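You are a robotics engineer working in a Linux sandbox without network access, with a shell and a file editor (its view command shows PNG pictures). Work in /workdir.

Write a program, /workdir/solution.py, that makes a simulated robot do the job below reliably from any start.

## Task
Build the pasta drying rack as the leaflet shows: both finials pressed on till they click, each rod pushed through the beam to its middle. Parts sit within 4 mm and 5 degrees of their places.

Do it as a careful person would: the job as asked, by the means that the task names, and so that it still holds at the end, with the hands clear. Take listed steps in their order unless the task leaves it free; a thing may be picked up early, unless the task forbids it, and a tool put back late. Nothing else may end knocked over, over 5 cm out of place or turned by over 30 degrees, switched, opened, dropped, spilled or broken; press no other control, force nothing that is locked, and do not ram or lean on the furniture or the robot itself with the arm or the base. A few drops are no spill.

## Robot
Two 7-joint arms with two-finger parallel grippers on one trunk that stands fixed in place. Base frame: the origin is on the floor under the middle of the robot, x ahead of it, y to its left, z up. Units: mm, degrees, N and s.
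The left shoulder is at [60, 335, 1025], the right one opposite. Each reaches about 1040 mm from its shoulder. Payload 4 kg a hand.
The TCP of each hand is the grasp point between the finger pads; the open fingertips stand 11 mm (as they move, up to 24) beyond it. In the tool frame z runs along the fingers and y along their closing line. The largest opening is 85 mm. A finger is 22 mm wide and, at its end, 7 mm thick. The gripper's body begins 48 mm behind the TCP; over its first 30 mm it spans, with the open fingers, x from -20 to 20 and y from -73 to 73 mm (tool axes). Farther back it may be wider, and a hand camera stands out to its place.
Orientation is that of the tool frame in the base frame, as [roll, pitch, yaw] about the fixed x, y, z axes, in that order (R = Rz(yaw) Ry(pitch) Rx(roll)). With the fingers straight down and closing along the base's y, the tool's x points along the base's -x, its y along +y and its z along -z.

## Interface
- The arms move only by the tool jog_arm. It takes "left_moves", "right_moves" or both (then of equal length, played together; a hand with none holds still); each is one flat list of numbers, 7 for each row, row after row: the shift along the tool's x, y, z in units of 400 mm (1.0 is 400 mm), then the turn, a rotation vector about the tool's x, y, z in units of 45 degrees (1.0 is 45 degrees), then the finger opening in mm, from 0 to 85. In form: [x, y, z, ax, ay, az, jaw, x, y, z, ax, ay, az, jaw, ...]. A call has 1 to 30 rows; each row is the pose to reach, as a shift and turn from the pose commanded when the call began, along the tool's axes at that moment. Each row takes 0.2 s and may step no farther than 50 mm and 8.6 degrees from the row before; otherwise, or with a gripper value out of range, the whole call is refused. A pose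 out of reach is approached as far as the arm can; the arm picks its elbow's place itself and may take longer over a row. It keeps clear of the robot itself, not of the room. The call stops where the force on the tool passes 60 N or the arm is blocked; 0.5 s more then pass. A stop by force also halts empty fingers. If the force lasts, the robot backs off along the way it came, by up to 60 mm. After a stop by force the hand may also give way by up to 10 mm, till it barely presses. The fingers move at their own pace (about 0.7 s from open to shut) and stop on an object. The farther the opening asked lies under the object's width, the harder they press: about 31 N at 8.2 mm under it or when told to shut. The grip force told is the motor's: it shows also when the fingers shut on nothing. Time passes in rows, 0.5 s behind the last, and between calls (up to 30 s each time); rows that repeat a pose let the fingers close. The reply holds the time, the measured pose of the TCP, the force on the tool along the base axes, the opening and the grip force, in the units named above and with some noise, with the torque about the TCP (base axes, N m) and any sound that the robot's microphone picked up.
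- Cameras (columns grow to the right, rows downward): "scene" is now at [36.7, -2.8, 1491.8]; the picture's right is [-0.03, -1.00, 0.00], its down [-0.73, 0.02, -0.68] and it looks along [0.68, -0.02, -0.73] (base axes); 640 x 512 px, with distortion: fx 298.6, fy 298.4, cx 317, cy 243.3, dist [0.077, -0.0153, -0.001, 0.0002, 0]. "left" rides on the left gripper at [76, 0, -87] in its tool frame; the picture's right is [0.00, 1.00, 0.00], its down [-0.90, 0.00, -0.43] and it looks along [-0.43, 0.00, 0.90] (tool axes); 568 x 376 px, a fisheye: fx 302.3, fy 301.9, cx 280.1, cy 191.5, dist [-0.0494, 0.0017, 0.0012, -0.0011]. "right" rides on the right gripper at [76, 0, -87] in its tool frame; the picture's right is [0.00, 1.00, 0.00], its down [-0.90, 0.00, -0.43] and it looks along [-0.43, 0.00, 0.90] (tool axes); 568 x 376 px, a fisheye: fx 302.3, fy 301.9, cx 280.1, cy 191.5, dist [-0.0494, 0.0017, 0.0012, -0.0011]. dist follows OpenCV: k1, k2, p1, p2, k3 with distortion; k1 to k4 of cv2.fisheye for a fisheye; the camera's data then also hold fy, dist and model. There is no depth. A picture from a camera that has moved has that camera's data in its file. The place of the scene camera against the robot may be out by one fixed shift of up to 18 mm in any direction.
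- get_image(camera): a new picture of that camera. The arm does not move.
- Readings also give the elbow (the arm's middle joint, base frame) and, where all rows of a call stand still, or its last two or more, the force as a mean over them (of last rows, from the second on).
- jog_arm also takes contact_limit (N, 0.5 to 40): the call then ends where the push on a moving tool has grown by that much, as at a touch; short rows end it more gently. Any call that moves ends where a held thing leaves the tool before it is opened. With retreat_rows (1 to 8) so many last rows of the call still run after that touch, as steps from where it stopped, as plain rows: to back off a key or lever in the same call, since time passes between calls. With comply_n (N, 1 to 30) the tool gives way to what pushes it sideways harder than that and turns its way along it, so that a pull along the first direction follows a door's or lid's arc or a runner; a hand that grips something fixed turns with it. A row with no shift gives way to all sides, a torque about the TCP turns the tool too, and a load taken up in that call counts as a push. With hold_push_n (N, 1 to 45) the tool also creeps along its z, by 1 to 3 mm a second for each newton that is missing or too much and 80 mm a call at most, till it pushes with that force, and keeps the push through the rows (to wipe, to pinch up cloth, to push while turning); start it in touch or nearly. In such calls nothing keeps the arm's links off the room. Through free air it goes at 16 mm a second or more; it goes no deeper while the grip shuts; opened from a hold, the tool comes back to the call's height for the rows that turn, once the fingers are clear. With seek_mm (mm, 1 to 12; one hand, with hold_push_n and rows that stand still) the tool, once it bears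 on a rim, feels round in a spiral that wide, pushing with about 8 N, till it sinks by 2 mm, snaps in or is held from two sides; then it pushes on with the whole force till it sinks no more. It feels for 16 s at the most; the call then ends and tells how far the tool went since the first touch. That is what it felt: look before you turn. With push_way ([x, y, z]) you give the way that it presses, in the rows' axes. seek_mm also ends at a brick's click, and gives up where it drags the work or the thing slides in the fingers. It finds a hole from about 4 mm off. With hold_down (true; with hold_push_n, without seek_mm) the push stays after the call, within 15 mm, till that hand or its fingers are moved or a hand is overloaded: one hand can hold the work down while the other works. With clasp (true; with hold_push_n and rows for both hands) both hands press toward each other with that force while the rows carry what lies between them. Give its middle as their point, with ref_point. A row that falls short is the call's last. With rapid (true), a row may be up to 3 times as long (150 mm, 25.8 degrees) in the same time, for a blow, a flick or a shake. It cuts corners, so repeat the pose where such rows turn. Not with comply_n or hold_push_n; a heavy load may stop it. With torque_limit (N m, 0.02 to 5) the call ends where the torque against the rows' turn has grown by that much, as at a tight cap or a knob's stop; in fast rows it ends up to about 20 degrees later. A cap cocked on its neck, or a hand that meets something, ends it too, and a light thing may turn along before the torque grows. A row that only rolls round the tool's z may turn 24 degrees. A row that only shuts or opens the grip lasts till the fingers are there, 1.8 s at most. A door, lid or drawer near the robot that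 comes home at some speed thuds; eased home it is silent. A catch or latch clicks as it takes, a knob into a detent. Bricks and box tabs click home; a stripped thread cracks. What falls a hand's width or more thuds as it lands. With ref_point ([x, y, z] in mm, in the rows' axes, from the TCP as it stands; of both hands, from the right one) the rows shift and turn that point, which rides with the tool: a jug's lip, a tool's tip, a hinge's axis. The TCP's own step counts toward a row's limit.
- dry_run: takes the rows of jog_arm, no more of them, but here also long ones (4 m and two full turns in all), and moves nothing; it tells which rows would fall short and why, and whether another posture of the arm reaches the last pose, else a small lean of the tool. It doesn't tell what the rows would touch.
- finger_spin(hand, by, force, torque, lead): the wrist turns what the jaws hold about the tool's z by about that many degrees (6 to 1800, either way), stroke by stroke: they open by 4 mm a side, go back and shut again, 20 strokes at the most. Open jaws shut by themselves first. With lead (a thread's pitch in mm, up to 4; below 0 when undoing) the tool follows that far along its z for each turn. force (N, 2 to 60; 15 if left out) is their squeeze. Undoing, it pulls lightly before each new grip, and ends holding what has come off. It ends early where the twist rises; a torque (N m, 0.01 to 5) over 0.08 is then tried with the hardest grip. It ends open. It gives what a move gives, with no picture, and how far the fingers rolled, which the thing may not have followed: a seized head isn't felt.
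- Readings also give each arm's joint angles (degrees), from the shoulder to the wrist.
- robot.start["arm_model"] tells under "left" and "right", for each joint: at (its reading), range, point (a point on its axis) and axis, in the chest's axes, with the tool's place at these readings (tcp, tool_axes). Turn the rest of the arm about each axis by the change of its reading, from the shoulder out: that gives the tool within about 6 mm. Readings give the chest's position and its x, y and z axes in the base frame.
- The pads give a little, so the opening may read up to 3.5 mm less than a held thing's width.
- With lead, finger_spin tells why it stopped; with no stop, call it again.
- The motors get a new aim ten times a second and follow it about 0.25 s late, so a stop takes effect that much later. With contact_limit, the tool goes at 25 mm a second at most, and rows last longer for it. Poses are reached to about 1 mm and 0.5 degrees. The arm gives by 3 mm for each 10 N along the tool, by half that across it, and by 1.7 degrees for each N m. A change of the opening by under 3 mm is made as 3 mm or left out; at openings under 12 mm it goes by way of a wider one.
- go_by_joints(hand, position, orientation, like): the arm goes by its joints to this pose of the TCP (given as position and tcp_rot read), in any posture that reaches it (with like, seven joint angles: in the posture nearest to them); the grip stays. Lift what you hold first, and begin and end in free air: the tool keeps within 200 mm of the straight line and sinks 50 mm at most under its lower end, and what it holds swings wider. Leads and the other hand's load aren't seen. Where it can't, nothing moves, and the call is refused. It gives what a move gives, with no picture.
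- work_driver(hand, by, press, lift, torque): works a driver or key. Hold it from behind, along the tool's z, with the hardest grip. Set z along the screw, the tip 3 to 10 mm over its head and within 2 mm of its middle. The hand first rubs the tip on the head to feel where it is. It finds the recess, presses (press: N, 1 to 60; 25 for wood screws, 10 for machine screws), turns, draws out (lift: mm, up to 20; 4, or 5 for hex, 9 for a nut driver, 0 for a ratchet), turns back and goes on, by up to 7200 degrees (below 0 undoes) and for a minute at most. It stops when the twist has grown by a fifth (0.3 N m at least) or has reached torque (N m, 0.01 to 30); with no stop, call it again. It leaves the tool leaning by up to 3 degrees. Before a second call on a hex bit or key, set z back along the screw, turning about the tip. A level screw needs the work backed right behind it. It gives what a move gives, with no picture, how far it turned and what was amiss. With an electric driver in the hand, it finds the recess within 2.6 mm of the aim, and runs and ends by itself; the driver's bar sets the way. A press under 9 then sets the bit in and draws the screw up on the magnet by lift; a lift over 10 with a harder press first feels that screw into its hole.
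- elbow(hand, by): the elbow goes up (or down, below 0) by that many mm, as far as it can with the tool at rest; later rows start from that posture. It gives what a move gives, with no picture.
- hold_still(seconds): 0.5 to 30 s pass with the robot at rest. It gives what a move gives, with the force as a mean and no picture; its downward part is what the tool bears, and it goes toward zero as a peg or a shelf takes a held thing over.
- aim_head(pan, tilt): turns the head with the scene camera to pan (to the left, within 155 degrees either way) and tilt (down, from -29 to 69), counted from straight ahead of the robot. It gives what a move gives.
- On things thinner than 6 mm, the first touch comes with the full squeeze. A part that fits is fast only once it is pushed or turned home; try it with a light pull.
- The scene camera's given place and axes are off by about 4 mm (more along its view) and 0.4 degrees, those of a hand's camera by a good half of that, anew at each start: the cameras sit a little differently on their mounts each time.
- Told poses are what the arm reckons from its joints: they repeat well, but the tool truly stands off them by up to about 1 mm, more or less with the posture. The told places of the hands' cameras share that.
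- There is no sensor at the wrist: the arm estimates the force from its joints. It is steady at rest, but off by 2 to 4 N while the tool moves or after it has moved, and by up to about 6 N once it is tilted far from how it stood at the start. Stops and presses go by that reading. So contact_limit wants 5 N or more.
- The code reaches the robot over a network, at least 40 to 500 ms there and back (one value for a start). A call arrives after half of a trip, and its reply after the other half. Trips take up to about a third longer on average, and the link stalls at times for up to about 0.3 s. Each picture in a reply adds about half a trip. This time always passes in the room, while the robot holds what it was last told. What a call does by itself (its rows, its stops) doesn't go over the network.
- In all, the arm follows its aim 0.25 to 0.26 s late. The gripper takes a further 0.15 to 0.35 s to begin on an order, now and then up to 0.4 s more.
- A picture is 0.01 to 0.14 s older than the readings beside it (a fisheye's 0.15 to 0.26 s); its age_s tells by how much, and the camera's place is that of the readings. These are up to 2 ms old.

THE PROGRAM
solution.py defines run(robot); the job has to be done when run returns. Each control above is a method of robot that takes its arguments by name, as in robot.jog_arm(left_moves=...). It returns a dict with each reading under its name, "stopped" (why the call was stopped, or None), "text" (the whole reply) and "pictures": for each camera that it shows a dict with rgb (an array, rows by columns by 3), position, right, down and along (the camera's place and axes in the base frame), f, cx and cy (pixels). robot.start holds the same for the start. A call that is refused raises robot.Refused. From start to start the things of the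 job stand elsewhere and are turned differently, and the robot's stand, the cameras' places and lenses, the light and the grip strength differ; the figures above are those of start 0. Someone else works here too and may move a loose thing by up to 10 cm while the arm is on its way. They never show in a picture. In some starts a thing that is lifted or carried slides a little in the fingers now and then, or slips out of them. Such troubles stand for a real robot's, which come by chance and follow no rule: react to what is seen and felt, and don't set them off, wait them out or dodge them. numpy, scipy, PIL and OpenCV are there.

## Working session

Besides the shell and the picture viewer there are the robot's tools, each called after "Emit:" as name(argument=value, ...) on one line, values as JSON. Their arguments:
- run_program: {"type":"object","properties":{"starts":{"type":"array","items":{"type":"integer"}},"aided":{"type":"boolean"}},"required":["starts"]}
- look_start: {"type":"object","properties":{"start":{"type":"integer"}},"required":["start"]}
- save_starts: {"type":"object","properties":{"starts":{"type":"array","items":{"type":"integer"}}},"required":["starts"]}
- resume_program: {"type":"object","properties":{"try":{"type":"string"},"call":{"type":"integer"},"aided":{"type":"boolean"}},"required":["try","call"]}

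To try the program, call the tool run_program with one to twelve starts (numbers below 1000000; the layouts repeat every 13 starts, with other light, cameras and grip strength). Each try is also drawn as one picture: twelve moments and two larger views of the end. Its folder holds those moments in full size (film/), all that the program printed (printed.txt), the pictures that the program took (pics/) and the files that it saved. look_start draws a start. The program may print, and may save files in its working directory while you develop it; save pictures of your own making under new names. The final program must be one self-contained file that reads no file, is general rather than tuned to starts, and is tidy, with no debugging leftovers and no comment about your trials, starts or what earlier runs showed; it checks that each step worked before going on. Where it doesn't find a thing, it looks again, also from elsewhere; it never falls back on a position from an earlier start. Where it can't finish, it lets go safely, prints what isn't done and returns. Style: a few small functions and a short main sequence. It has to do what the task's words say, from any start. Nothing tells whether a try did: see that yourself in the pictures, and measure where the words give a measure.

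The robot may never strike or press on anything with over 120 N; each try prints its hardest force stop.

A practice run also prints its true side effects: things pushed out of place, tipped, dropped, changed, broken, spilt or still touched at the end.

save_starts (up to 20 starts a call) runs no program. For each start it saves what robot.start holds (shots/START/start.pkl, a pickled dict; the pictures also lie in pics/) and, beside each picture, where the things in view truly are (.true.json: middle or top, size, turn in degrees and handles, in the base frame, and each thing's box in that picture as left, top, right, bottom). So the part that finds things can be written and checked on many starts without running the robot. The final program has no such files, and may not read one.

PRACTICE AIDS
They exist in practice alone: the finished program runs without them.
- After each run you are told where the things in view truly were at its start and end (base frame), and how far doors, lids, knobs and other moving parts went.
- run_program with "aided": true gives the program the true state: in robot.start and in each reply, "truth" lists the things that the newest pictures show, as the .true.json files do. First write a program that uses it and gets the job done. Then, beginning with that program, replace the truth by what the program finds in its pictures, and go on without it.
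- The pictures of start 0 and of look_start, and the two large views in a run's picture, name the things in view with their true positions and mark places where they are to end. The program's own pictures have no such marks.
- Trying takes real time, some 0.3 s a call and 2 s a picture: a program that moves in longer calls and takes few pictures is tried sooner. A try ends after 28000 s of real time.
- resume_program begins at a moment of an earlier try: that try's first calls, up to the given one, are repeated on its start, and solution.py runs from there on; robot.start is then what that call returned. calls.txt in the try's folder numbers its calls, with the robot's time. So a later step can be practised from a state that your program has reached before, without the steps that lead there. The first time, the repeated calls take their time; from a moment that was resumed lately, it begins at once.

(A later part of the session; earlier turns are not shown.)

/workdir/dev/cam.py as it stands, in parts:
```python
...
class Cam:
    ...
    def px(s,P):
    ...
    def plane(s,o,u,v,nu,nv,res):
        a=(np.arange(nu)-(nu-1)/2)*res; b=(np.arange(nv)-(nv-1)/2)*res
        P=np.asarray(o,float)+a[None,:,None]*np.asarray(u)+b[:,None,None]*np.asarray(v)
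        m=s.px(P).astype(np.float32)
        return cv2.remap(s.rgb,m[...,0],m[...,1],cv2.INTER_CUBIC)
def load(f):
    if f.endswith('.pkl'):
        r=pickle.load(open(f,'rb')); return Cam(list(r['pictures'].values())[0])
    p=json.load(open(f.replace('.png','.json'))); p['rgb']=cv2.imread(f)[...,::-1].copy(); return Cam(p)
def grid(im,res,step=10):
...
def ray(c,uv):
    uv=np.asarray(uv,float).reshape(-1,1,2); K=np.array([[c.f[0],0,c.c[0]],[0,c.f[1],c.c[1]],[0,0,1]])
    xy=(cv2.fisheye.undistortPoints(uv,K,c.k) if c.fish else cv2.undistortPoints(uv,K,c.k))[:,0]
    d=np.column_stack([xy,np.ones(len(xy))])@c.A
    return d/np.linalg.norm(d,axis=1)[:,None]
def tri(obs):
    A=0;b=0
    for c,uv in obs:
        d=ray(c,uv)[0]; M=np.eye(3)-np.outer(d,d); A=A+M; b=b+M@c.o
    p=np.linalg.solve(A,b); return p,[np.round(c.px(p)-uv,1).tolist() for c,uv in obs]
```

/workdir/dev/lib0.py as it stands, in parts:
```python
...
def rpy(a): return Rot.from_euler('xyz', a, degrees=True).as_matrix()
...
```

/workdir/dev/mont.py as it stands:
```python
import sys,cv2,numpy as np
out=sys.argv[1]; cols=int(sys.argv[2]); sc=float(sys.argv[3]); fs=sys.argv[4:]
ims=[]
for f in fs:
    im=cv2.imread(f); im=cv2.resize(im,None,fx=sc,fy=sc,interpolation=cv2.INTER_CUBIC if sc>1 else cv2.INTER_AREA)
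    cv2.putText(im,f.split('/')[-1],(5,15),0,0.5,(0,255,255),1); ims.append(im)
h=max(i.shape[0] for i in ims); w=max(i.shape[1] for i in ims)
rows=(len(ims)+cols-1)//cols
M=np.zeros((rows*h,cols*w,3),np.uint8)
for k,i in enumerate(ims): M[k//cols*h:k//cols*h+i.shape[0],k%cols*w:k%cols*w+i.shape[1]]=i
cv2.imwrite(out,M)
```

Emit:
run_program(starts=[0], aided=true)

```text
start 0: the program ran to its end; ended at 47 s after 26 calls; force stops 0; side effects: none; picture: runs/010_start0/film.png
truly, at the start (base frame, mm): pasta rack base middle [794.0, -82.0, 753.0], turned -87.0 degrees; rack upright middle [584.0, 108.0, 754.0], turned -97.0 degrees; rack upright middle [584.0, -137.0, 754.0], turned -92.0 degrees; rack beam middle [523.0, -15.0, 755.0], turned 90.0 degrees; drying rod middle [739.0, 395.0, 756.0], turned -112.0 degrees; drying rod middle [723.0, 357.0, 756.0], turned -112.0 degrees; drying rod middle [707.0, 318.0, 756.0], turned -112.0 degrees; drying rod middle [691.0, 279.0, 756.0], turned -112.0 degrees; drying rod middle [670.0, -365.0, 756.0], turned -51.0 degrees; drying rod middle [696.0, -397.0, 756.0], turned -51.0 degrees; drying rod middle [723.0, -430.0, 756.0], turned -51.0 degrees; drying rod middle [749.0, -463.0, 756.0], turned -51.0 degrees; rack finial middle [662.0, 90.0, 754.0], turned -144.0 degrees; rack finial middle [649.0, -89.0, 754.0], turned -161.0 degrees
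truly, at the end (base frame, mm): pasta rack base middle [794.0, -82.0, 753.0], turned -87.0 degrees; drying rod middle [670.0, -365.0, 756.0], turned -51.0 degrees; drying rod middle [696.0, -397.0, 756.0], turned -51.0 degrees; drying rod middle [723.0, -430.0, 756.0], turned -51.0 degrees; drying rod middle [749.0, -463.0, 756.0], turned -51.0 degrees; pasta rack leaflet middle [997.0, 79.0, 873.0], turned -91.0 degrees; rod rest middle [710.0, -414.0, 746.0], turned -51.0 degrees
9] [-159.5, 21.2, -156.5] F [1.1, 1.0, 0.6] T [-0.06, 0.19, -0.1] w 85.3 0.1 [50, 49, 69, 70, -39, 59, -150] 
gbj [ 859.  -153.3  861.3] [  50.   80.   80.   60.  -60.   40. -150.] 11.0 None [859.0, -153.5, 861.3] [-138.1, 27.4, -139.8] F [0.7, 0.4, -0.2] T [-0.02, -0.01, -0.1] w 85.3 0.0 [50, 80, 80, 60, -60, 40, -150] 
posture [ -19.   42.  -92.   54.    1.   88. -126.] margin 28.572621096275256 77 -103.95701797578849
path z [1101. 1105. 1110. 1116. 1122. 1129. 1136. 1145. 1154. 1164. 1174. 1185.
 1197. 1210. 1223. 1236. 1250. 1265. 1280. 1295. 1310.]
gbj [ 482.7  302.8 1121.8] [-43.  23. -62.  77.  12.  87. 115.] 25.1 None [483.0, 302.6, 1121.8] [-172.4, -5.4, -131.6] F [-0.5, 2.6, 0.1] T [-0.35, -0.03, 0.19] w 85.3 0.1 [-42, 23, -61, 76, 12, 87, 116] 
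gbj [ 489.9  205.  1153.9] [-37.  28. -70.  71.   9.  88.  55.] 28.9 None [490.2, 204.9, 1154.0] [178.7, -19.3, -81.9] F [0.5, 2.7, -0.2] T [-0.26, 0.07, -0.05] w 85.3 0.1 [-36, 27, -68, 71, 9, 88, 55] 
gbj [ 475.   116.2 1197.1] [-31.  32. -77.  65.   6.  88.  -5.] 32.6 None [474.9, 116.6, 1197.5] [152.6, -13.6, -29.2] F [-0.4, 1.0, -1.7] T [-0.31, -0.12, 0.04] w 85.3 0.0 [-30, 31, -74, 65, 4, 88, -4] 
gbj [ 444.2   44.1 1250.2] [-25.  37. -85.  60.   4.  88. -66.] 36.4 None [444.3, 44.0, 1250.6] [142.4, 20.3, 10.4] F [1.8, 1.7, -0.6] T [-0.06, 0.01, -0.04] w 85.3 0.0 [-25, 35, -81, 60, 0, 88, -64] 
gbj [ 405.8   -6.2 1310.5] [ -19.   42.  -92.   54.    1.   88. -126.] 40.1 None [406.1, -6.3, 1310.5] [179.9, 53.9, 67.1] F [1.7, 4.0, -2.2] T [-0.31, 0.11, -0.04] w 85.3 0.0 [-19, 40, -88, 54, -3, 89, -123] 
no posture
no posture
posture [  33.   28.  -58.   26.   10.  101. -153.] margin 16.40130861848435 69 -85.27452350820305
path z [1311. 1310. 1310. 1311. 1312. 1313. 1315. 1317. 1319. 1322. 1325. 1329.
 1333. 1338. 1343. 1348. 1354. 1360. 1366. 1373. 1380.]
gbj [ 275.3 -161.1 1380.3] [  33.   28.  -58.   26.   10.  101. -153.] 43.4 None [275.4, -161.0, 1380.1] [-179.9, 39.1, 77.4] F [1.5, 2.0, -1.4] T [-0.23, 0.12, 0.0] w 85.3 0.1 [33, 28, -59, 26, 10, 101, -153] 
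posture [  18.   28.  -61.   67.   -9.   54. -137.] margin 37.748388238640615 80 -131.97293640888824
path z [1380. 1376. 1371. 1366. 1361. 1355. 1350. 1344. 1339. 1333. 1327. 1321.
 1314. 1308. 1301. 1295. 1288. 1281. 1274. 1267. 1260.]
gbj [ 268.4 -260.7 1259.6] [  18.   28.  -61.   67.   -9.   54. -137.] 46.6 None [268.3, -260.4, 1259.5] [-179.7, 53.7, 74.3] F [0.4, 1.7, 0.2] T [0.03, -0.16, 0.16] w 85.3 0.1 [19, 27, -57, 67, -12, 55, -135]
```

```bash
cd /workdir; D=$(ls -d runs/* | tail -1); python3 dev/mont.py pics/a.png 3 1 $(ls $D/pics/*.png | grep -v 000_)
```

```text
(no output)
```

View /workdir/pics/a.png

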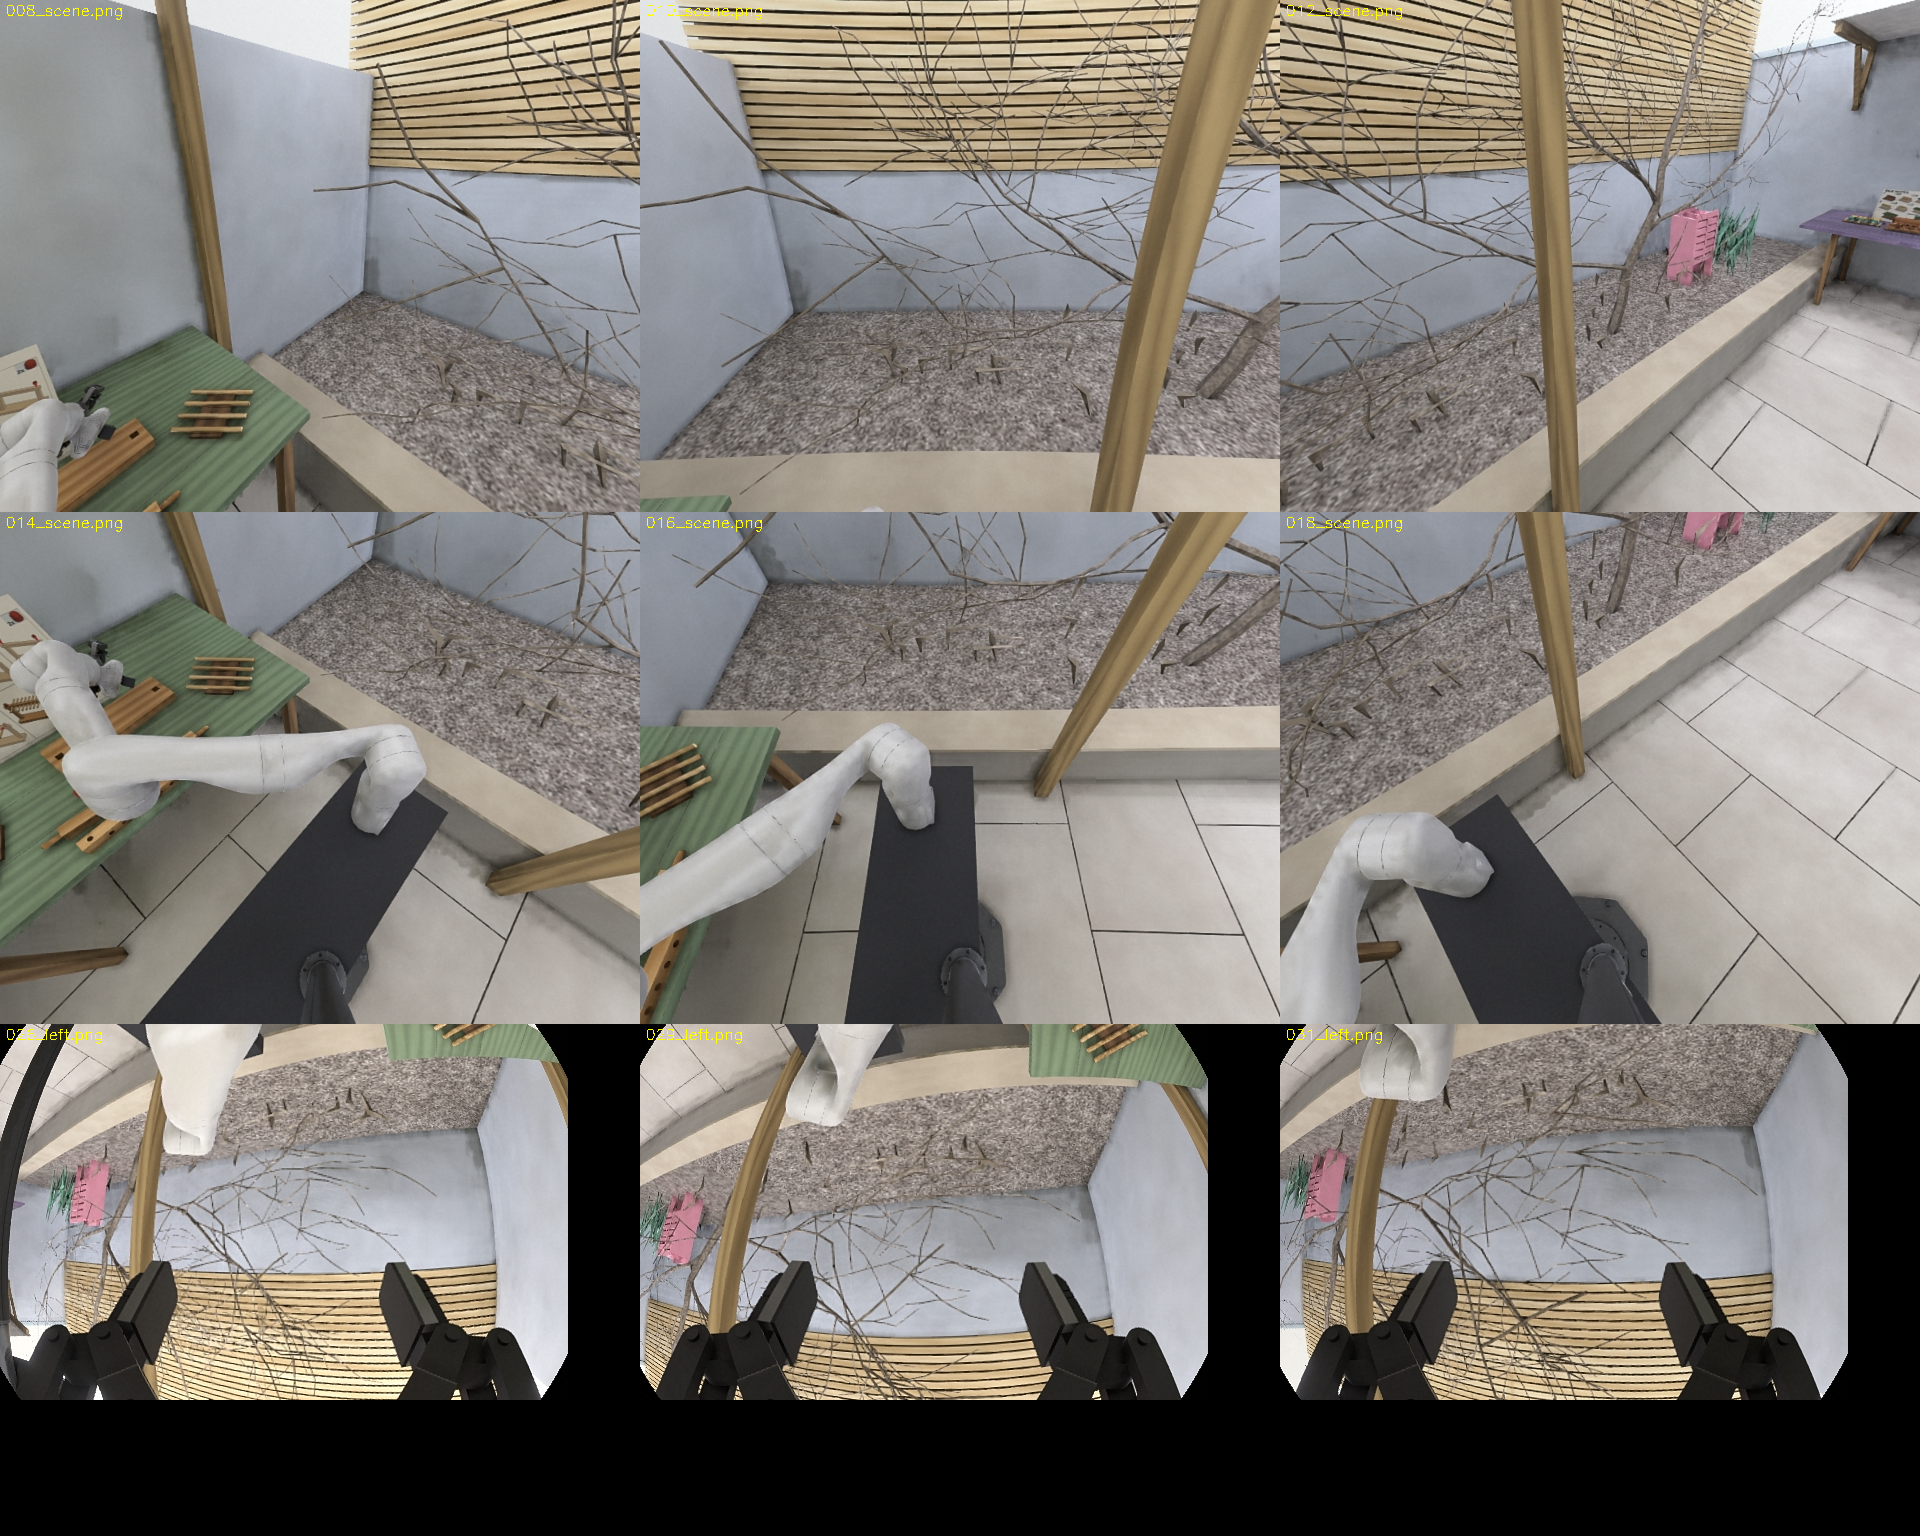

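```bash
cd /workdir; cat > dev/t2.py <<'EOF'
import sys; sys.path.insert(0,'dev')
from cam import *
S=lambda n: load(f'runs/010_start0/pics/{n:03d}_scene.png')
L=lambda n: load(f'runs/010_start0/pics/{n:03d}_left.png')
a=S(8);b=S(10)
pts={'A':((386,304),(87,365)),'B':((314,191),None),'C':((377,66),(21,41)),'jA':((503,268),(243,258)),'jB':((470,216),(203,215)),'kB':((395,182),(110,188)),'D':((323,417),(100,494)),'E':((345,301),(53,338)),'low':((568,371),(328,340))}
out=[]
for n in (26,29,31):
    c=L(n); im=cv2.resize(c.rgb[...,::-1],None,fx=3,fy=3,interpolation=cv2.INTER_CUBIC)
    for k,(u,v) in pts.items():
        if v: 
            p,e=tri([(a,u),(b,v)]); 
            if n==26: print(k,p.round(),e)
        else: p=np.array([342,-466,1452.])
        for s in (0.8,0.9,1,1.1,1.2):
            q=c.px(a.o+(p-a.o)*s)*3+1
            cv2.circle(im,tuple(int(x) for x in q),5 if s==1 else 2,(0,0,255) if s>=1 else (255,0,0),1)
        q=c.px(p)*3; cv2.putText(im,k,(int(q[0])+8,int(q[1])),0,0.5,(0,0,255),1)
    out.append(im[150:1128,500:1500])
cv2.imwrite('pics/a.png',np.hstack(out[:1]+out[2:]))
EOF
python3 dev/t2.py
```

```text
A [ 108. -289. 1397.] [[2.1, 13.1], [-6.1, -14.2]]
C [ 260. -504. 1626.] [[0.0, -0.4], [0.2, 0.5]]
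jA [  69. -573. 1350.] [[-0.0, 2.3], [-0.4, -1.9]]
jB [ 124. -571. 1422.] [[-0.1, 0.9], [-0.2, -0.9]]
kB [ 234. -542. 1467.] [[-0.0, 0.5], [-0.1, -0.6]]
D [ 359. -517.  887.] [[-0.2, 1.4], [0.0, -1.8]]
E [ 201. -363. 1346.] [[0.9, -3.2], [-0.6, 4.5]]
low [ -44. -455. 1289.] [[32.4, 25.0], [-19.3, -9.3]]
```

View /workdir/pics/a.png

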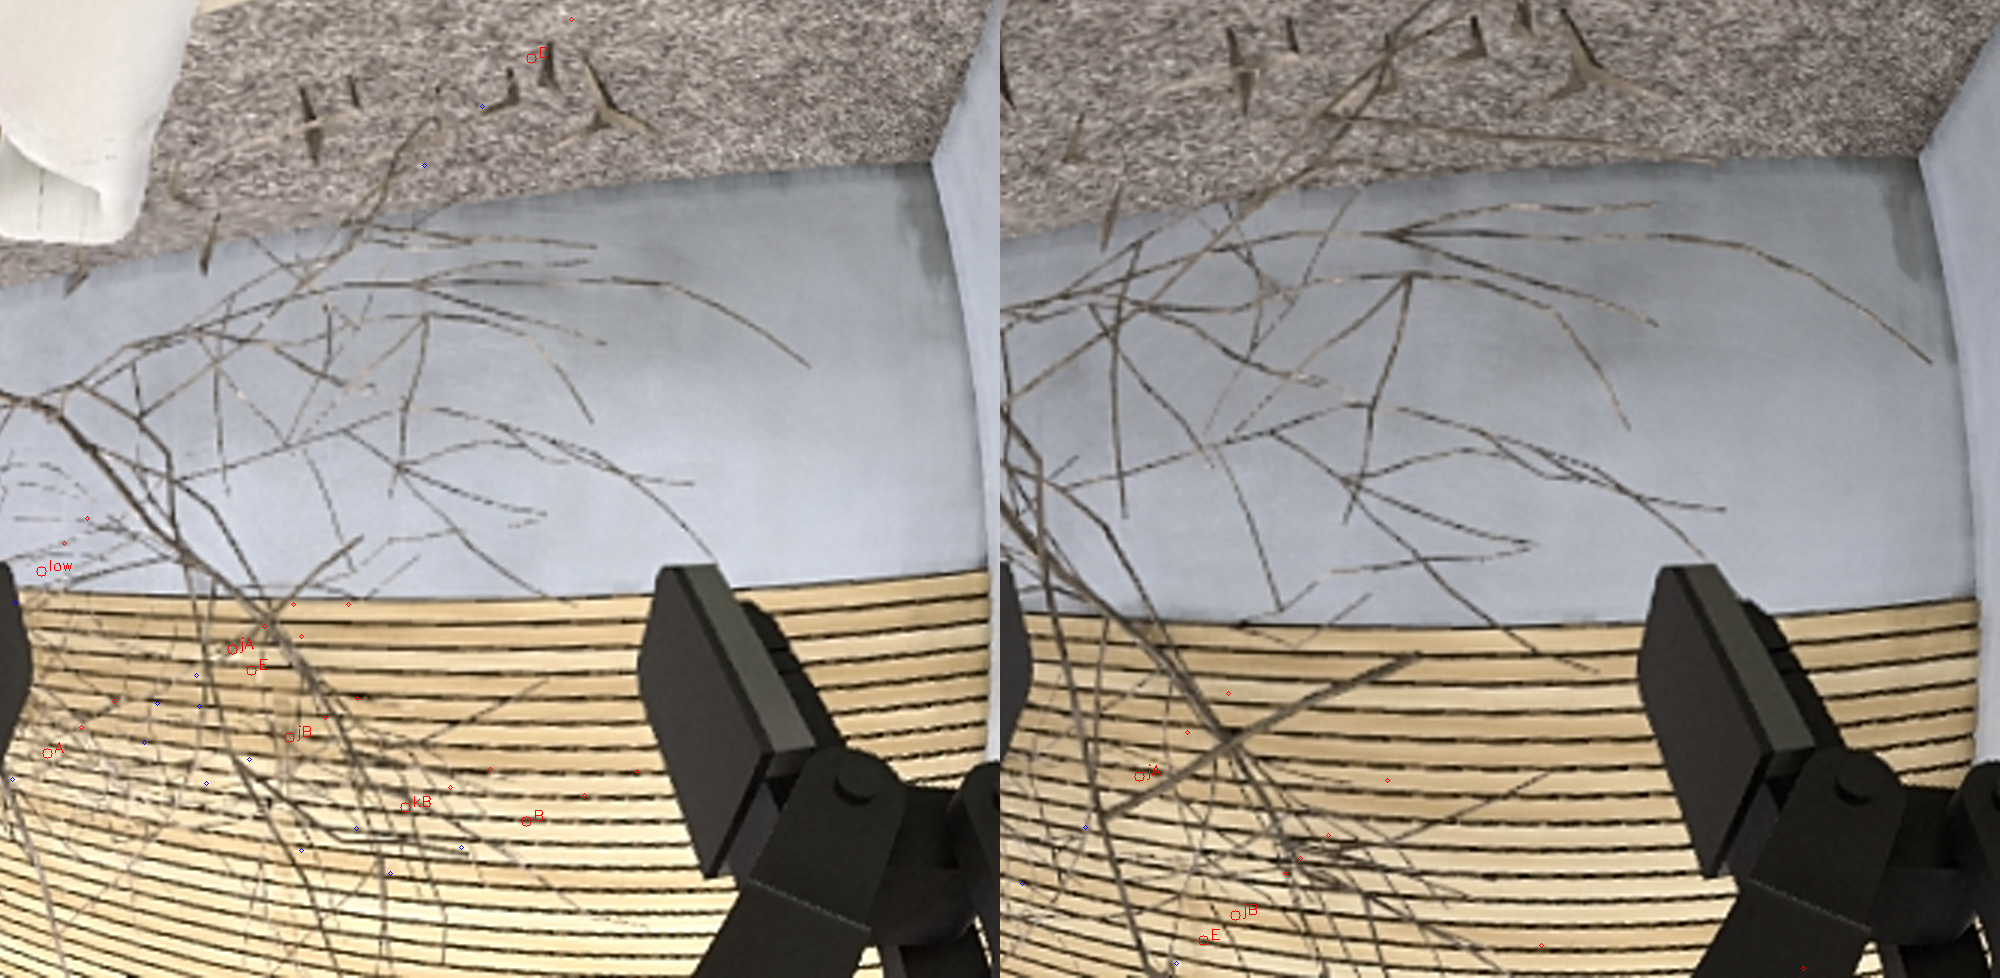

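```bash
cd /workdir; cat > dev/t2.py <<'EOF'
import sys; sys.path.insert(0,'dev')
from cam import *
S=lambda n: load(f'runs/010_start0/pics/{n:03d}_scene.png')
L=lambda n: load(f'runs/010_start0/pics/{n:03d}_left.png')
a=S(8);b=S(10); l1=L(26); l2=L(31)
r0=load('shots/0/pics/000_right.png')
f=lambda x,y:((x+500-1)/3,(y+150-1)/3)
def T(n,*o): p,e=tri(o); print(n,p.round(),e)
T('A',(l1,f(360,537)),(l2,f(420,655)),(b,(87,365)))
T('A',(l1,f(360,537)),(l2,f(420,655)))
T('jA',(l1,f(232,648)),(l2,f(105,818)),(b,(243,258)))
T('E',(l1,f(810,365)),(l2,f(930,362)))
T('E',(l1,f(810,365)),(l2,f(930,362)),(a,(345,301)))
T('F',(l1,f(597,246)),(l2,f(720,162)))
T('F',(l1,f(597,246)),(l2,f(657,204)))
T('D',(a,(323,417)),(b,(100,494)),(r0,(612/1.6,317/1.6)))
T('D2',(l2,f(720,162)),(r0,(420/1.6,500/1.6)))
T('D2',(l1,f(597,246)),(r0,(420/1.6,500/1.6)))
T('jD',(l2,f(320,115)),(l1,f(358,228)))
T('jD',(l2,f(320,115)),(r0,(390/1.6,-10)))
# table corner
for c,uv in ((a,(309,412)),(r0,(432/1.6,358/1.6))):
    d=ray(c,uv)[0]; print('corner',(c.o+d*(740-c.o[2])/d[2]).round())
EOF
python3 dev/t2.py
```

```text
A [ 242. -431. 1264.] [[0.0, -0.4], [-4.5, -4.3], [-4.1, -3.4]]
A [ 250. -408. 1267.] [[-0.1, 0.1], [0.1, -0.2]]
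jA [  68. -552. 1357.] [[-4.5, 3.8], [4.6, -7.3], [-3.0, -1.0]]
E [ 580. -805. 1093.] [[0.0, 0.1], [-0.0, -0.2]]
E [ 549. -795. 1073.] [[-10.0, -6.2], [-11.2, -9.2], [-13.8, -16.8]]
F [ 386. -597. 1026.] [[-0.0, -0.1], [0.1, 0.1]]
F [ 368. -809.  948.] [[0.6, 1.6], [-0.8, -2.3]]
D [ 337. -487.  935.] [[-0.7, -0.0], [-4.8, -1.7], [-1.0, -10.5]]
D2 [ 386. -591. 1031.] [[1.0, 1.1], [0.9, -3.2]]
D2 [ 388. -591. 1030.] [[0.5, 0.6], [0.9, -2.4]]
jD [ 162. -613.  968.] [[3.9, 2.0], [-2.6, -1.2]]
jD [ 167. -602.  968.] [[4.9, -1.2], [2.1, -11.8]]
corner [ 481. -603.  740.]
corner [ 494. -596.  740.]
```

```bash
cd /workdir; cat > dev/t3.py <<'EOF'
import sys; sys.path.insert(0,'dev')
from cam import *
exec(open('dev/lib0.py').read()); exec(open('dev/kin.py').read())
st=pickle.load(open('shots/0/start.pkl','rb'))
p=np.array(st['right_position']); R=rpy(st['right_tcp_rot'])
out=[]
for f in ('runs/009_start0/pics/011_left.png','runs/009_start0/pics/022_left.png'):
    c=load(f); out.append(grid(c.plane(p+R@[0,0,-140],R[:,0],R[:,2],600,800,0.5),0.5,20))
c=load('shots/0/pics/000_scene.png'); p=np.array(st['left_position']); R=rpy(st['left_tcp_rot'])
out.append(grid(c.plane(p+R@[70,0,-140],-R[:,1],R[:,2],600,800,0.5),0.5,20))
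cv2.imwrite('pics/a.png',np.hstack(out))
EOF
python3 dev/t3.py
```

```text
(no output)
```

View /workdir/pics/a.png

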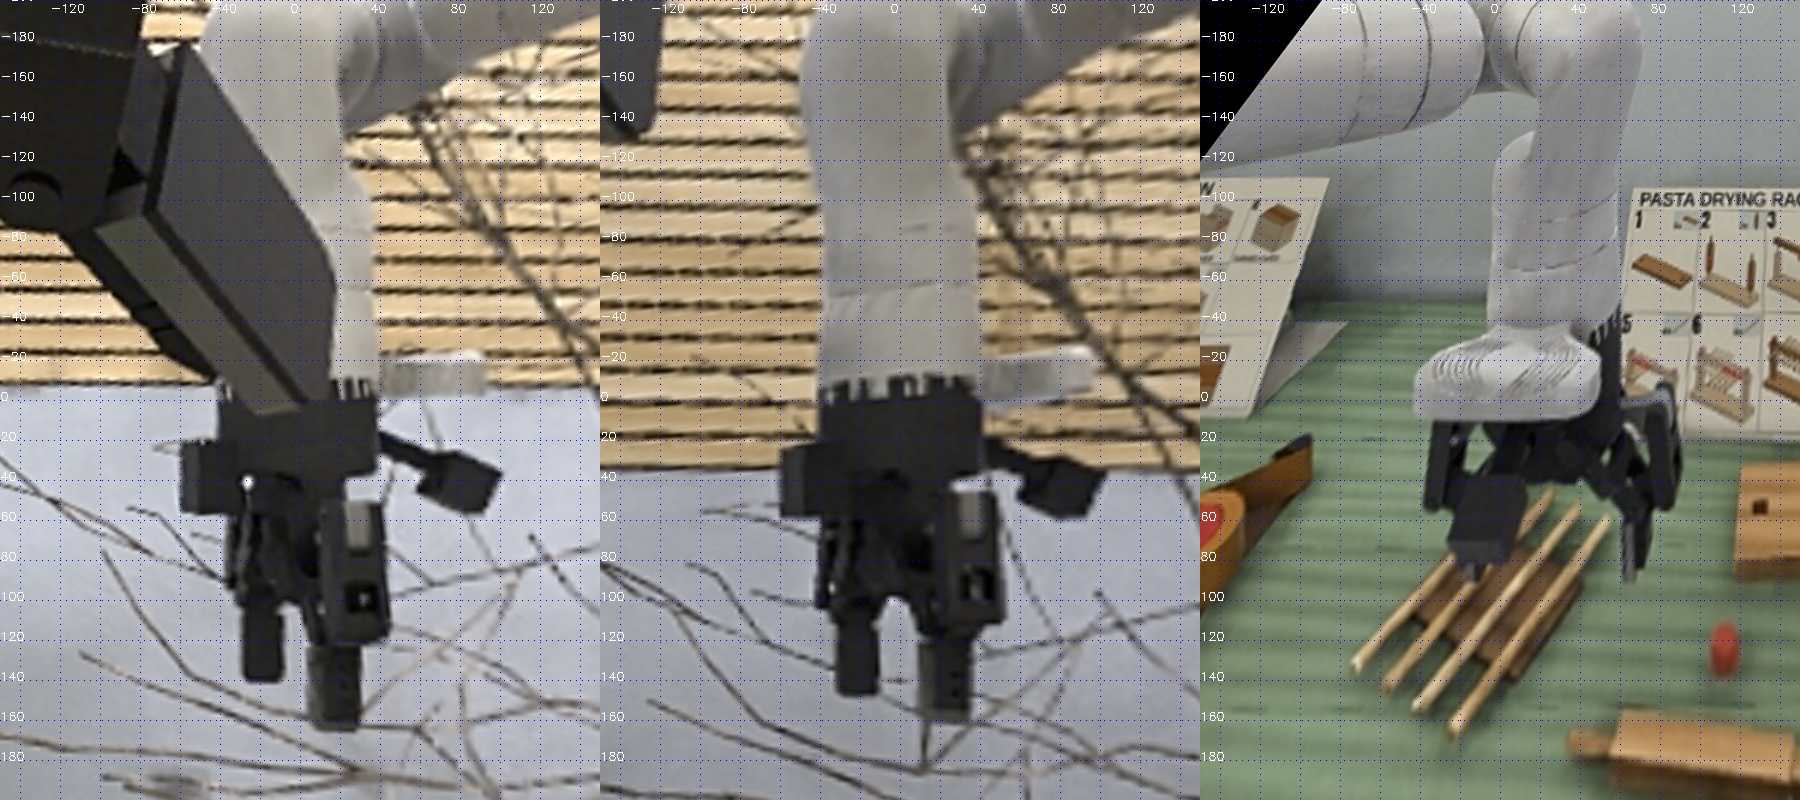

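```bash
cd /workdir; cat > dev/core.py <<'EOF'
import cv2
import numpy as np
from scipy import ndimage
from scipy.sparse.csgraph import dijkstra
from scipy.spatial.transform import Rotation

X, Y, Z = np.eye(3)
RNG = np.random.default_rng(0)
TABLE_Z = 740.0


class Trouble(Exception):
    """A step did not come off."""


# ---------------------------------------------------------------- poses (4 x 4 matrices, mm and degrees)

def unit(v):
    return np.asarray(v, float) / np.linalg.norm(v, axis=-1, keepdims=True)


def pose(at=(0, 0, 0), turn=(0, 0, 0)):
    T = np.eye(4)
    T[:3, :3], T[:3, 3] = Rotation.from_rotvec(turn, degrees=True).as_matrix(), at
    return T


def frame(at, z, x):
    T, y = pose(at), unit(np.cross(z, x))
    T[:3, :3] = np.column_stack([np.cross(y, unit(z)), y, unit(z)])
    return T


def inv(T):
    return np.linalg.inv(T)


def apply(T, points):
    return np.asarray(points, float) @ T[:3, :3].T + T[:3, 3]


def turn_of(T):
    return Rotation.from_matrix(T[:3, :3]).as_rotvec(degrees=True)


def box(T, size):
    return inv(T), np.asarray(size, float) / 2


def stick(a, b, width):
    a, b = np.asarray(a, float), np.asarray(b, float)
    return box(frame((a + b) / 2, b - a, (1, 2, 3)), (width, width, np.linalg.norm(b - a)))


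def distance(points, boxes):
    """Distance of each point from the nearest box."""
    T, half = map(np.array, zip(*boxes))
    local = (points @ T[:, :3, :3].reshape(-1, 3).T).reshape(*points.shape[:-1], -1, 3) + T[:, :3, 3]
    out = np.abs(local) - half
    return (np.linalg.norm(np.maximum(out, 0), axis=-1) + np.minimum(out.max(-1), 0)).min(-1)


# ---------------------------------------------------------------- an arm: its model, planning and moves

LINK_STEPS = np.linspace(0, 1, 7)[1:]
WRIST_BALLS = np.array([(0, 0, -255, 52), (0, 0, -205, 48), (0, 0, -160, 46), (0, 0, -118, 46), (70, 24, -152, 28),
                        (70, -24, -152, 28), (-45, 0, -100, 24), (81, 0, -98, 23)], float)
FINGER_BALLS = np.array([(0, s * y, z, r) for s in (1, -1) for y, z, r in ((42, -65, 36), (48, -28, 30), (25, 5, 30))])


class Arm:
    def __init__(self, robot, side):
        self.robot, self.side, self.other, self.load = robot, side, None, np.zeros((0, 4))
        model, chest = robot.start["arm_model"][side], np.array(robot.start["chest position"])
        self.zero, self.range = np.array(model["at"]), np.array(model["range"])
        self.points, self.axes = chest + model["point"], unit(model["axis"])
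        self.tool = frame(chest + model["tcp"], model["tool_axes"][2], model["tool_axes"][0])
        self.read(robot.start)
        self.aim, self.jaw = self.pose, 85.0

    def read(self, reply):
        at, rot, self.force, self.width, self.q = (
            np.array(reply[f"{self.side}_{key}"], float) for key in ("position", "tcp_rot", "force", "width", "joint angles"))
        self.pose = pose(at, Rotation.from_euler("xyz", rot, degrees=True).as_rotvec(degrees=True))
        self.reply = reply

    def forward(self, q):
        """Tool place and axes, and the joints' places and axes, for rows of joint angles."""
        R, shift, points, axes = np.tile(np.eye(3), (len(q), 1, 1)), np.zeros((len(q), 3)), [], []
        for point, axis, angle in zip(self.points, self.axes, np.radians(q - self.zero).T):
            points.append(R @ point + shift)
            axes.append(R @ axis)
            R = R @ Rotation.from_rotvec(np.outer(angle, axis)).as_matrix()
            shift = points[-1] - R @ point
        return R @ self.tool[:3, 3] + shift, R @ self.tool[:3, :3], np.stack(points, 1), np.stack(axes, 1)

    def solve(self, T, q, steps):
        """Damped least squares from each row of q toward the tool pose T; gives the angles and what is left."""
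        for _ in range(steps):
            at, R, points, axes = self.forward(q)
            miss = np.hstack([T[:3, 3] - at, 300 * Rotation.from_matrix(T[:3, :3] @ R.transpose(0, 2, 1)).as_rotvec()])
            J = np.concatenate([np.cross(axes, at[:, None] - points), 300 * axes], 2)
            step = np.degrees(J @ np.linalg.solve(J.transpose(0, 2, 1) @ J + 300 * np.eye(6), miss[..., None]))[..., 0]
            q = np.clip(q + step / np.maximum(1, np.abs(step).max(1, keepdims=True) / 30), *self.range.T)
        return q, np.linalg.norm(miss, axis=1)

    def balls(self, q, hand=True):
        at, R, points, _ = self.forward(q)
        local = np.vstack([WRIST_BALLS, FINGER_BALLS, self.load]) if hand else WRIST_BALLS
        links = [points[:, a, None] + LINK_STEPS[:, None] * (points[:, b] - points[:, a])[:, None] for a, b in ((1, 3), (3, 5))]
        centres = np.concatenate(links + [at[:, None] + local[:, :3] @ R.transpose(0, 2, 1)], 1)
        return centres, np.concatenate([np.full(6, 65), np.full(6, 58), local[:, 3]])

    def room(self, q, boxes, hand=True):
        """Free room round the arm in mm, for rows of joint angles."""
        centres, radii = self.balls(q, hand)
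        (others,), other_radii = self.other.balls(self.other.q[None])
        apart = (np.linalg.norm(centres[:, :, None] - others, axis=-1) - other_radii).min(-1) - 10
        return (np.minimum(distance(centres, boxes), apart) - radii).min(1)

    def posture(self, poses, boxes):
        """Cost and joint angles of the best posture at poses[0] from which straight moves reach the other poses."""
        seeds = RNG.uniform(*np.transpose([(-90, 90), (0, 80), (-110, 110), (30, 130), (-170, 170), (-100, 100), (-170, 170)]), (70, 7))
        if np.linalg.norm(apply(poses[0], (0, 0, -310)) - self.points[1]) > 740:
            return np.inf, None
        first, miss = self.solve(poses[0], np.vstack([self.q, seeds]), 22)
        first = q = first[miss < 1]
        if not len(q):
            return np.inf, None
        room, slack = self.room(q, boxes), np.full(len(q), 30.0)
        for T in poses:
            q, miss = self.solve(T, q, 6)
            room = np.minimum(room, self.room(q, boxes, hand=False) + 5)
            slack = np.minimum(slack, np.minimum(q - self.range[:, 0], self.range[:, 1] - q).min(1) - 99 * (miss > 1))
        cost = 0.06 * np.abs(first - self.q).sum(1) + 0.1 * (30 - slack) ** 2 + 0.02 * np.maximum(45 - room, 0) ** 2
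        cost += 0.03 * np.maximum(1250 - self.forward(q)[2][:, 3, 2], 0)
        cost[(slack < 10) | (room < 12)] = np.inf
        return cost.min(), first[cost.argmin()]

    def route(self, goal, boxes):
        """Postures from here to goal, joined by free straight ways in joint space (a lazy road map)."""
        need = min(20, self.room(np.array([self.q, goal]), boxes).min() - 2)
        for spread in (15, 30, 50):
            nodes = self.q + RNG.uniform(0, 1, (250, 1)) * (goal - self.q) + RNG.normal(0, spread, (250, 7))
            nodes = np.clip(nodes, self.range[:, 0] + 8, self.range[:, 1] - 8)
            nodes = np.vstack([self.q, goal, nodes[self.room(nodes, boxes) > 35][:80]])
            length = np.linalg.norm((nodes[:, None] - nodes) * (3, 3, 2, 2, 1, 1, 0.5), axis=-1) + 20
            free = set()
            for _ in range(600):
                cost, before = dijkstra(length, indices=1, return_predecessors=True)
                if np.isinf(cost[0]):
                    break
                way = [0]
                while way[-1] != 1:
                    way.append(before[way[-1]])
                for a, b in set(zip(way, way[1:])) - free:
                    if self.room(np.linspace(nodes[a], nodes[b], int(length[a, b] / 5) + 2), boxes).min() < need:
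                        length[a, b] = length[b, a] = np.inf
                        break
                    free.add((a, b))
                else:
                    return nodes[way]
        raise Trouble(f"the {self.side} arm finds no free way")

    def travel(self, poses, boxes, goal=None):
        """Go through free air to poses[0], in a posture that suits the poses after it."""
        if goal is None:
            cost, goal = self.posture(poses, boxes)
            if np.isinf(cost):
                raise Trouble(f"the {self.side} arm does not reach")
        way = self.route(goal, boxes)
        for a, b in zip(way, way[1:]):
            pieces = int(np.abs((b - a) / (50, 50, 60, 60, 90, 70, 180)).max()) + 1
            for q in np.linspace(a, b, pieces + 1)[1:]:
                (at,), (R,), _, _ = self.forward(q[None])
                self.aim = poses[0] if np.allclose(q, goal) else frame(at, R[:, 2], R[:, 0])
                rot = Rotation.from_matrix(self.aim[:3, :3]).as_euler("xyz", degrees=True)
                self.read(self.robot.go_by_joints(hand=self.side, position=self.aim[:3, 3].tolist(),
                                                  orientation=rot.tolist(), like=q.tolist()))
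                LOG(self, 'gbj', np.round(q))
                if self.reply["stopped"]:
                    self.aim = self.pose
                    raise Trouble(self.reply["stopped"])

    def move(self, T=None, jaw=None, step=40.0, rest=0, **options):
        """Straight move to T; true if it was not stopped."""
        way = inv(self.aim) @ (self.aim if T is None else T)
        row = np.concatenate([way[:3, 3] / 400, turn_of(way) / 45])
        count = int(max(np.linalg.norm(row[:3]) * 400 / step, np.linalg.norm(row[3:]) * 45 / 7)) + 1
        self.jaw = self.jaw if jaw is None else float(jaw)
        shares = np.concatenate([np.linspace(0, 1, min(count, 30 - rest) + 1)[1:], np.ones(rest)])
        rows = [float(v) for share in shares for v in (*row * share, self.jaw)]
        self.read(self.robot.jog_arm(**{self.side + "_moves": rows}, **options))
        done = not self.reply["stopped"]
        if done:
            self.aim = self.aim @ way
        else:
            share = np.clip(unit(way[:3, 3] + 1e-9) @ (inv(self.aim) @ self.pose)[:3, 3] / (np.linalg.norm(way[:3, 3]) + 1e-9), 0, 1)
            self.aim = self.aim @ pose(way[:3, 3] * share, turn_of(way) * share)
        LOG(self, 'move', options or '')
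        if "now the measured" in self.reply["text"] or "hold_push_n" in options or np.linalg.norm((self.aim - self.pose)[:3, 3]) > 10:
            self.aim = self.pose
        return done
EOF
cat > dev/dbg.py <<'EOF'


import pickle
def LOG(a, tag, extra=''):
    r = a.reply; h = a.side
    e = (a.pose - a.aim)[:3, 3]; w = turn_of(a.pose @ inv(a.aim))
    more = {k: v for k, v in r.items() if k not in ('stopped', 'text', 't', 'truth', 'pictures') and not k.startswith(('left_', 'right_', 'chest', 'head', 'left joints', 'right joints', 'stopped'))}
    print(f"  {r['t']:6.1f} {h[0]} {tag} {r[h+'_position']} e{np.round(e,1).tolist()} {np.round(np.linalg.norm(w),1)} F{r[h+'_force']} w{r[h+'_width']}/{r[h+'_finger_force']} q{np.round(a.q).astype(int).tolist()} {extra} {(r['stopped'] or '')[:70]} {more or ''}")
def truth(r, names=None):
    for t in r.get('truth', []):
        if names is None or any(n in t['name'] for n in names): print('    TRUE', t['name'], t['centre'], t['yaw'], t['tilt'], t['foot_top_z'])
def snap(a, tag, cam=None, names=None):
    r = a.robot.get_image(camera=cam or a.side); r['last'] = a.reply; r['pose'] = a.pose
    pickle.dump(r, open(tag + '.pkl', 'wb'))
    if names: truth(r, names)
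    return r
EOF
cat > dev/e4.py <<'EOF'
def dirv(a): return np.array([np.cos(np.radians(a)),np.sin(np.radians(a)),0])
def up(T,d): return pose(np.asarray(d,float)*(Z if np.isscalar(d) else 1))@T
s=np.sqrt(.5)
TW=[((70,-555,1355),(250,-408,1267)),((124,-571,1422),(335,-455,1455)),((124,-571,1422),(260,-504,1626)),((165,-605,968),(337,-487,935)),((165,-605,968),(387,-592,1030)),((124,-571,1422),(-50,-650,1100))]
ROOM=[box(pose((800,400,640)),(640,2000,200)),box(pose((997,79,873)),(193,420,265)),box(pose((-30,0,1200)),(140,140,900)),box(pose((0,0,1530)),(260,260,200))]+[stick(a,b,50) for a,b in TW]
BASE=pose((794,-82,767),(0,0,3))
def world(n):
    b=list(ROOM)+[box(pose((680,0,755)),(400,1000,30))]
    if n>=1: b.append(box(BASE@pose((0,150,100)),(28,28,200)))
    if n>=2: b.append(box(BASE@pose((0,-150,100)),(28,28,200)))
    if n>=3: b.append(box(BASE@pose((0,0,165)),(28,350,30)))
    return b
def upright(a,c,u,hole,f,n):
    G=frame(c+u*15+Z*13.5,-s*u-s*Z,-s*u+s*Z)
    a.travel([up(G,90),G],world(n))
    a.move(up(G,30),jaw=44); a.move(G,step=15); a.move(jaw=0)
    held=inv(a.pose)@frame(c-u*107.5,u,Z); held[1,3]=0
    a.load=np.array([(*apply(held,(0,0,z)),22) for z in range(10,215,30)])
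    a.move(up(G,100))
    P=frame(hole,Z,-f)@inv(held)
    a.travel([up(P,50),up(P,-20),up(P,-90*f)],world(n))
    a.move(up(P,6)); a.move(up(P,-32),step=4,contact_limit=10)
    a.move(up(a.aim,1),jaw=60); a.load=np.zeros((0,4))
    a.move(up(P,-100*f+10*Z)); snap(a,a.side+'up',names=['upright','base'])
def arms(robot):
    L,R=Arm(robot,'left'),Arm(robot,'right'); L.other,R.other=R,L
    return L,R
def run(robot):
    L,R=arms(robot); f=dirv(3)
    R.move(frame((500,-300,1000),-Z,-X))
    upright(L,np.array([584,108,754.]),dirv(83),apply(BASE,(0,150,0)),f,0)
    L.travel([frame((600,330,1000),-Z,-Y)],world(1))
    upright(R,np.array([584,-137,754.]),dirv(-92),apply(BASE,(0,-150,0)),f,1)
    R.travel([frame((600,-380,1000),-Z,Y)],world(2))
    # beam
    B=frame((523,-15,755),Z,X)
    G=B@frame((0,10,12.5),(0,-1,-1),(0,-1,1))
    L.travel([up(G,90),G],world(2)); L.move(up(G,30),jaw=44); L.move(G,step=15); L.move(jaw=0); snap(L,'bgrip')
    held=inv(L.pose)@B
    L.move(up(G,170)); L.move(up(L.aim,X*80)); snap(L,'blift',names=['beam'])
    B=L.pose@held
    G2=B@frame((-8,-45,0),(1,0.6,0),(-0.6,1,0))
    back=G2@pose((0,0,-90))
    R.move(jaw=60)
    L.load=np.zeros((0,4))
    c,q=R.posture([G2@pose((0,0,-130))],world(2)); print(c,q)
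    R.travel([G2@pose((0,0,-130))],world(2)); snap(R,'hpre',names=['beam'])
    R.move(G2,step=20); snap(R,'hat'); R.move(jaw=0); snap(R,'hgrip',names=['beam'])
    held=inv(R.pose)@B
    L.move(jaw=50); L.move(L.aim@pose((0,0,-90))); snap(R,'hdone',names=['beam'])
    R.move(up(R.aim,80))
    L.travel([frame((600,330,1100),-Z,-Y)],world(2))
    P=BASE@pose((0,0,165))@inv(held)
    R.move(up(P,80)); R.move(up(P,48)); snap(R,'bover',names=['beam','upright'])
    R.move(up(P,-6),step=4,contact_limit=10); snap(R,'bdown',names=['beam','upright'])
    R.move(jaw=60); R.move(R.aim@pose((0,0,-100))); snap(R,'bdone',names=['beam','upright'])
    snap(R,'sc','scene')
EOF
cat dev/core.py dev/dbg.py dev/e4.py > solution.py
```

```text
(no output)
```

Emit:
run_program(starts=[0], aided=true)

```text
start 0: the program crashed; ended at 93 s after 38 calls; force stops 0; side effects: pr beam is still touched; picture: runs/011_start0/film.png
truly, at the start (base frame, mm): pasta rack base middle [794.0, -82.0, 753.0], turned -87.0 degrees; rack upright middle [584.0, 108.0, 754.0], turned -97.0 degrees; rack upright middle [584.0, -137.0, 754.0], turned -92.0 degrees; rack beam middle [523.0, -15.0, 755.0], turned 90.0 degrees; drying rod middle [739.0, 395.0, 756.0], turned -112.0 degrees; drying rod middle [723.0, 357.0, 756.0], turned -112.0 degrees; drying rod middle [707.0, 318.0, 756.0], turned -112.0 degrees; drying rod middle [691.0, 279.0, 756.0], turned -112.0 degrees; drying rod middle [670.0, -365.0, 756.0], turned -51.0 degrees; drying rod middle [696.0, -397.0, 756.0], turned -51.0 degrees; drying rod middle [723.0, -430.0, 756.0], turned -51.0 degrees; drying rod middle [749.0, -463.0, 756.0], turned -51.0 degrees; rack finial middle [662.0, 90.0, 754.0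], turned -144.0 degrees; rack finial middle [649.0, -89.0, 754.0], turned -161.0 degrees
truly, at the end (base frame, mm): pasta rack base middle [794.0, -82.0, 753.0], turned -87.0 degrees; rack upright middle [786.0, 68.0, 853.0], turned -177.0 degrees; rack upright middle [801.0, -232.0, 853.0], turned 3.0 degrees; rack beam middle [603.0, -15.0, 925.0], turned 90.0 degrees; drying rod middle [739.0, 395.0, 756.0], turned -112.0 degrees; drying rod middle [723.0, 357.0, 756.0], turned -112.0 degrees; drying rod middle [707.0, 318.0, 756.0], turned -112.0 degrees; drying rod middle [691.0, 279.0, 756.0], turned -112.0 degrees; drying rod middle [670.0, -365.0, 756.0], turned -51.0 degrees; drying rod middle [696.0, -397.0, 756.0], turned -51.0 degrees; drying rod middle [723.0, -430.0, 756.0], turned -51.0 degrees; drying rod middle [749.0, -463.0, 756.0], turned -51.0 degrees; rack finial middle [662.0, 90.0, 754.0], turned -144.0 degrees; rack finial middle [649.0, -89.0, 754.0], turned -161.0 degrees; rod rest middle [710.0, -414.0, 746.0], turned -51.0 degrees; rod rest middle [715.0, 337.0, 746.0], turned -112.0 degrees
.4, -232.7, 869.4] e[-0.2, -0.2, -0.0] 0.2 F[2.0, 0.7, 1.3] w28.1/31.0 q[31, 50, 37, 92, -102, 18, -100] {'contact_limit': 10} stopped in row 10 (right hand): the force on the tool changed by as mu 
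    70.1 r move [788.3, -232.8, 870.2] e[-0.3, -0.3, -0.2] 0.2 F[2.3, 1.1, 0.1] w60.1/0.1 q[31, 50, 37, 92, -101, 18, -100]   
    71.2 r move [688.6, -237.7, 899.1] e[-0.1, 0.1, -0.5] 0.3 F[1.9, -0.6, 0.9] w60.1/0.0 q[42, 41, 46, 112, -119, 22, -80]   
    TRUE pasta rack base [794.0, -82.0, 753.0] -87.0 0 [740.0, 767.0]
    TRUE rack upright [786.0, 68.0, 853.0] -177.0 0 [746.0, 961.0]
    TRUE rack upright [801.0, -232.0, 853.0] 3.0 0 [746.0, 961.0]
    77.3 r gbj [655.6, -185.0, 939.7] e[-0.2, -0.4, 0.2] 0.3 F[2.5, -0.8, 0.8] w60.1/0.0 q[31, 40, 51, 98, -82, 63, 22] [ 31.  40.  51.  98. -82.  63.  23.]  
    82.7 r gbj [600.0, -380.0, 1000.0] e[0.0, 0.0, 0.0] 0.2 F[-1.0, -0.2, 0.8] w60.1/0.1 q[18, 38, 46, 69, -27, 83, 115] [ 19.  39.  48.  69. -28.  83. 115.]  
    86.1 l gbj [523.6, -4.2, 857.6] e[0.6, 0.8, 0.1] 0.3 F[0.7, 3.2, 0.6] w60.1/0.1 q[4, 45, -16, 99, -56, 39, 122] [  4.  45. -15. 100. -58.  40. 123.]  
    87.1 l move [523.0, -4.5, 797.5] e[0.0, 0.5, 0.0] 0.1 F[0.9, 1.6, 0.1] w43.9/0.0 q[1, 53, -20, 100, -60, 33, 130]   
    88.2 l move [523.3, -5.1, 767.7] e[0.3, -0.1, 0.2] 0.2 F[1.1, 1.6, 1.3] w43.9/0.0 q[0, 57, -21, 100, -61, 30, 134]   
    89.6 l move [523.6, -4.9, 767.6] e[0.6, 0.1, 0.1] 0.2 F[1.1, 2.0, 0.6] w28.1/30.5 q[0, 57, -21, 100, -61, 30, 134]   
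    91.2 l move [522.9, -5.1, 938.1] e[-0.1, -0.1, 0.6] 0.3 F[0.4, 2.2, -3.2] w28.1/30.8 q[5, 36, -14, 96, -51, 47, 110]   
    92.4 l move [603.5, -4.8, 937.1] e[0.5, 0.2, -0.4] 0.2 F[-1.0, 2.0, -3.2] w28.1/31.0 q[7, 45, -10, 79, -46, 56, 104]   
    TRUE rack beam [604.0, -15.0, 924.0] 90.0 0 [909.0, 940.0]
    93.2 r move [600.0, -380.0, 999.7] e[0.0, 0.0, -0.3] 0.1 F[-0.7, -0.5, 1.4] w60.1/0.1 q[18, 38, 46, 69, -27, 83, 114]   
inf None
Traceback (most recent call last):
  File "solution.py", line 266, in run
    R.travel([G2@pose((0,0,-130))],world(2)); snap(R,'hpre',names=['beam'])
    ~~~~~~~~^^^^^^^^^^^^^^^^^^^^^^^^^^^^^^^^
  File "solution.py", line 170, in travel
    raise Trouble(f"the {self.side} arm does not reach")
<run_path>.Trouble: the right arm does not reach
```

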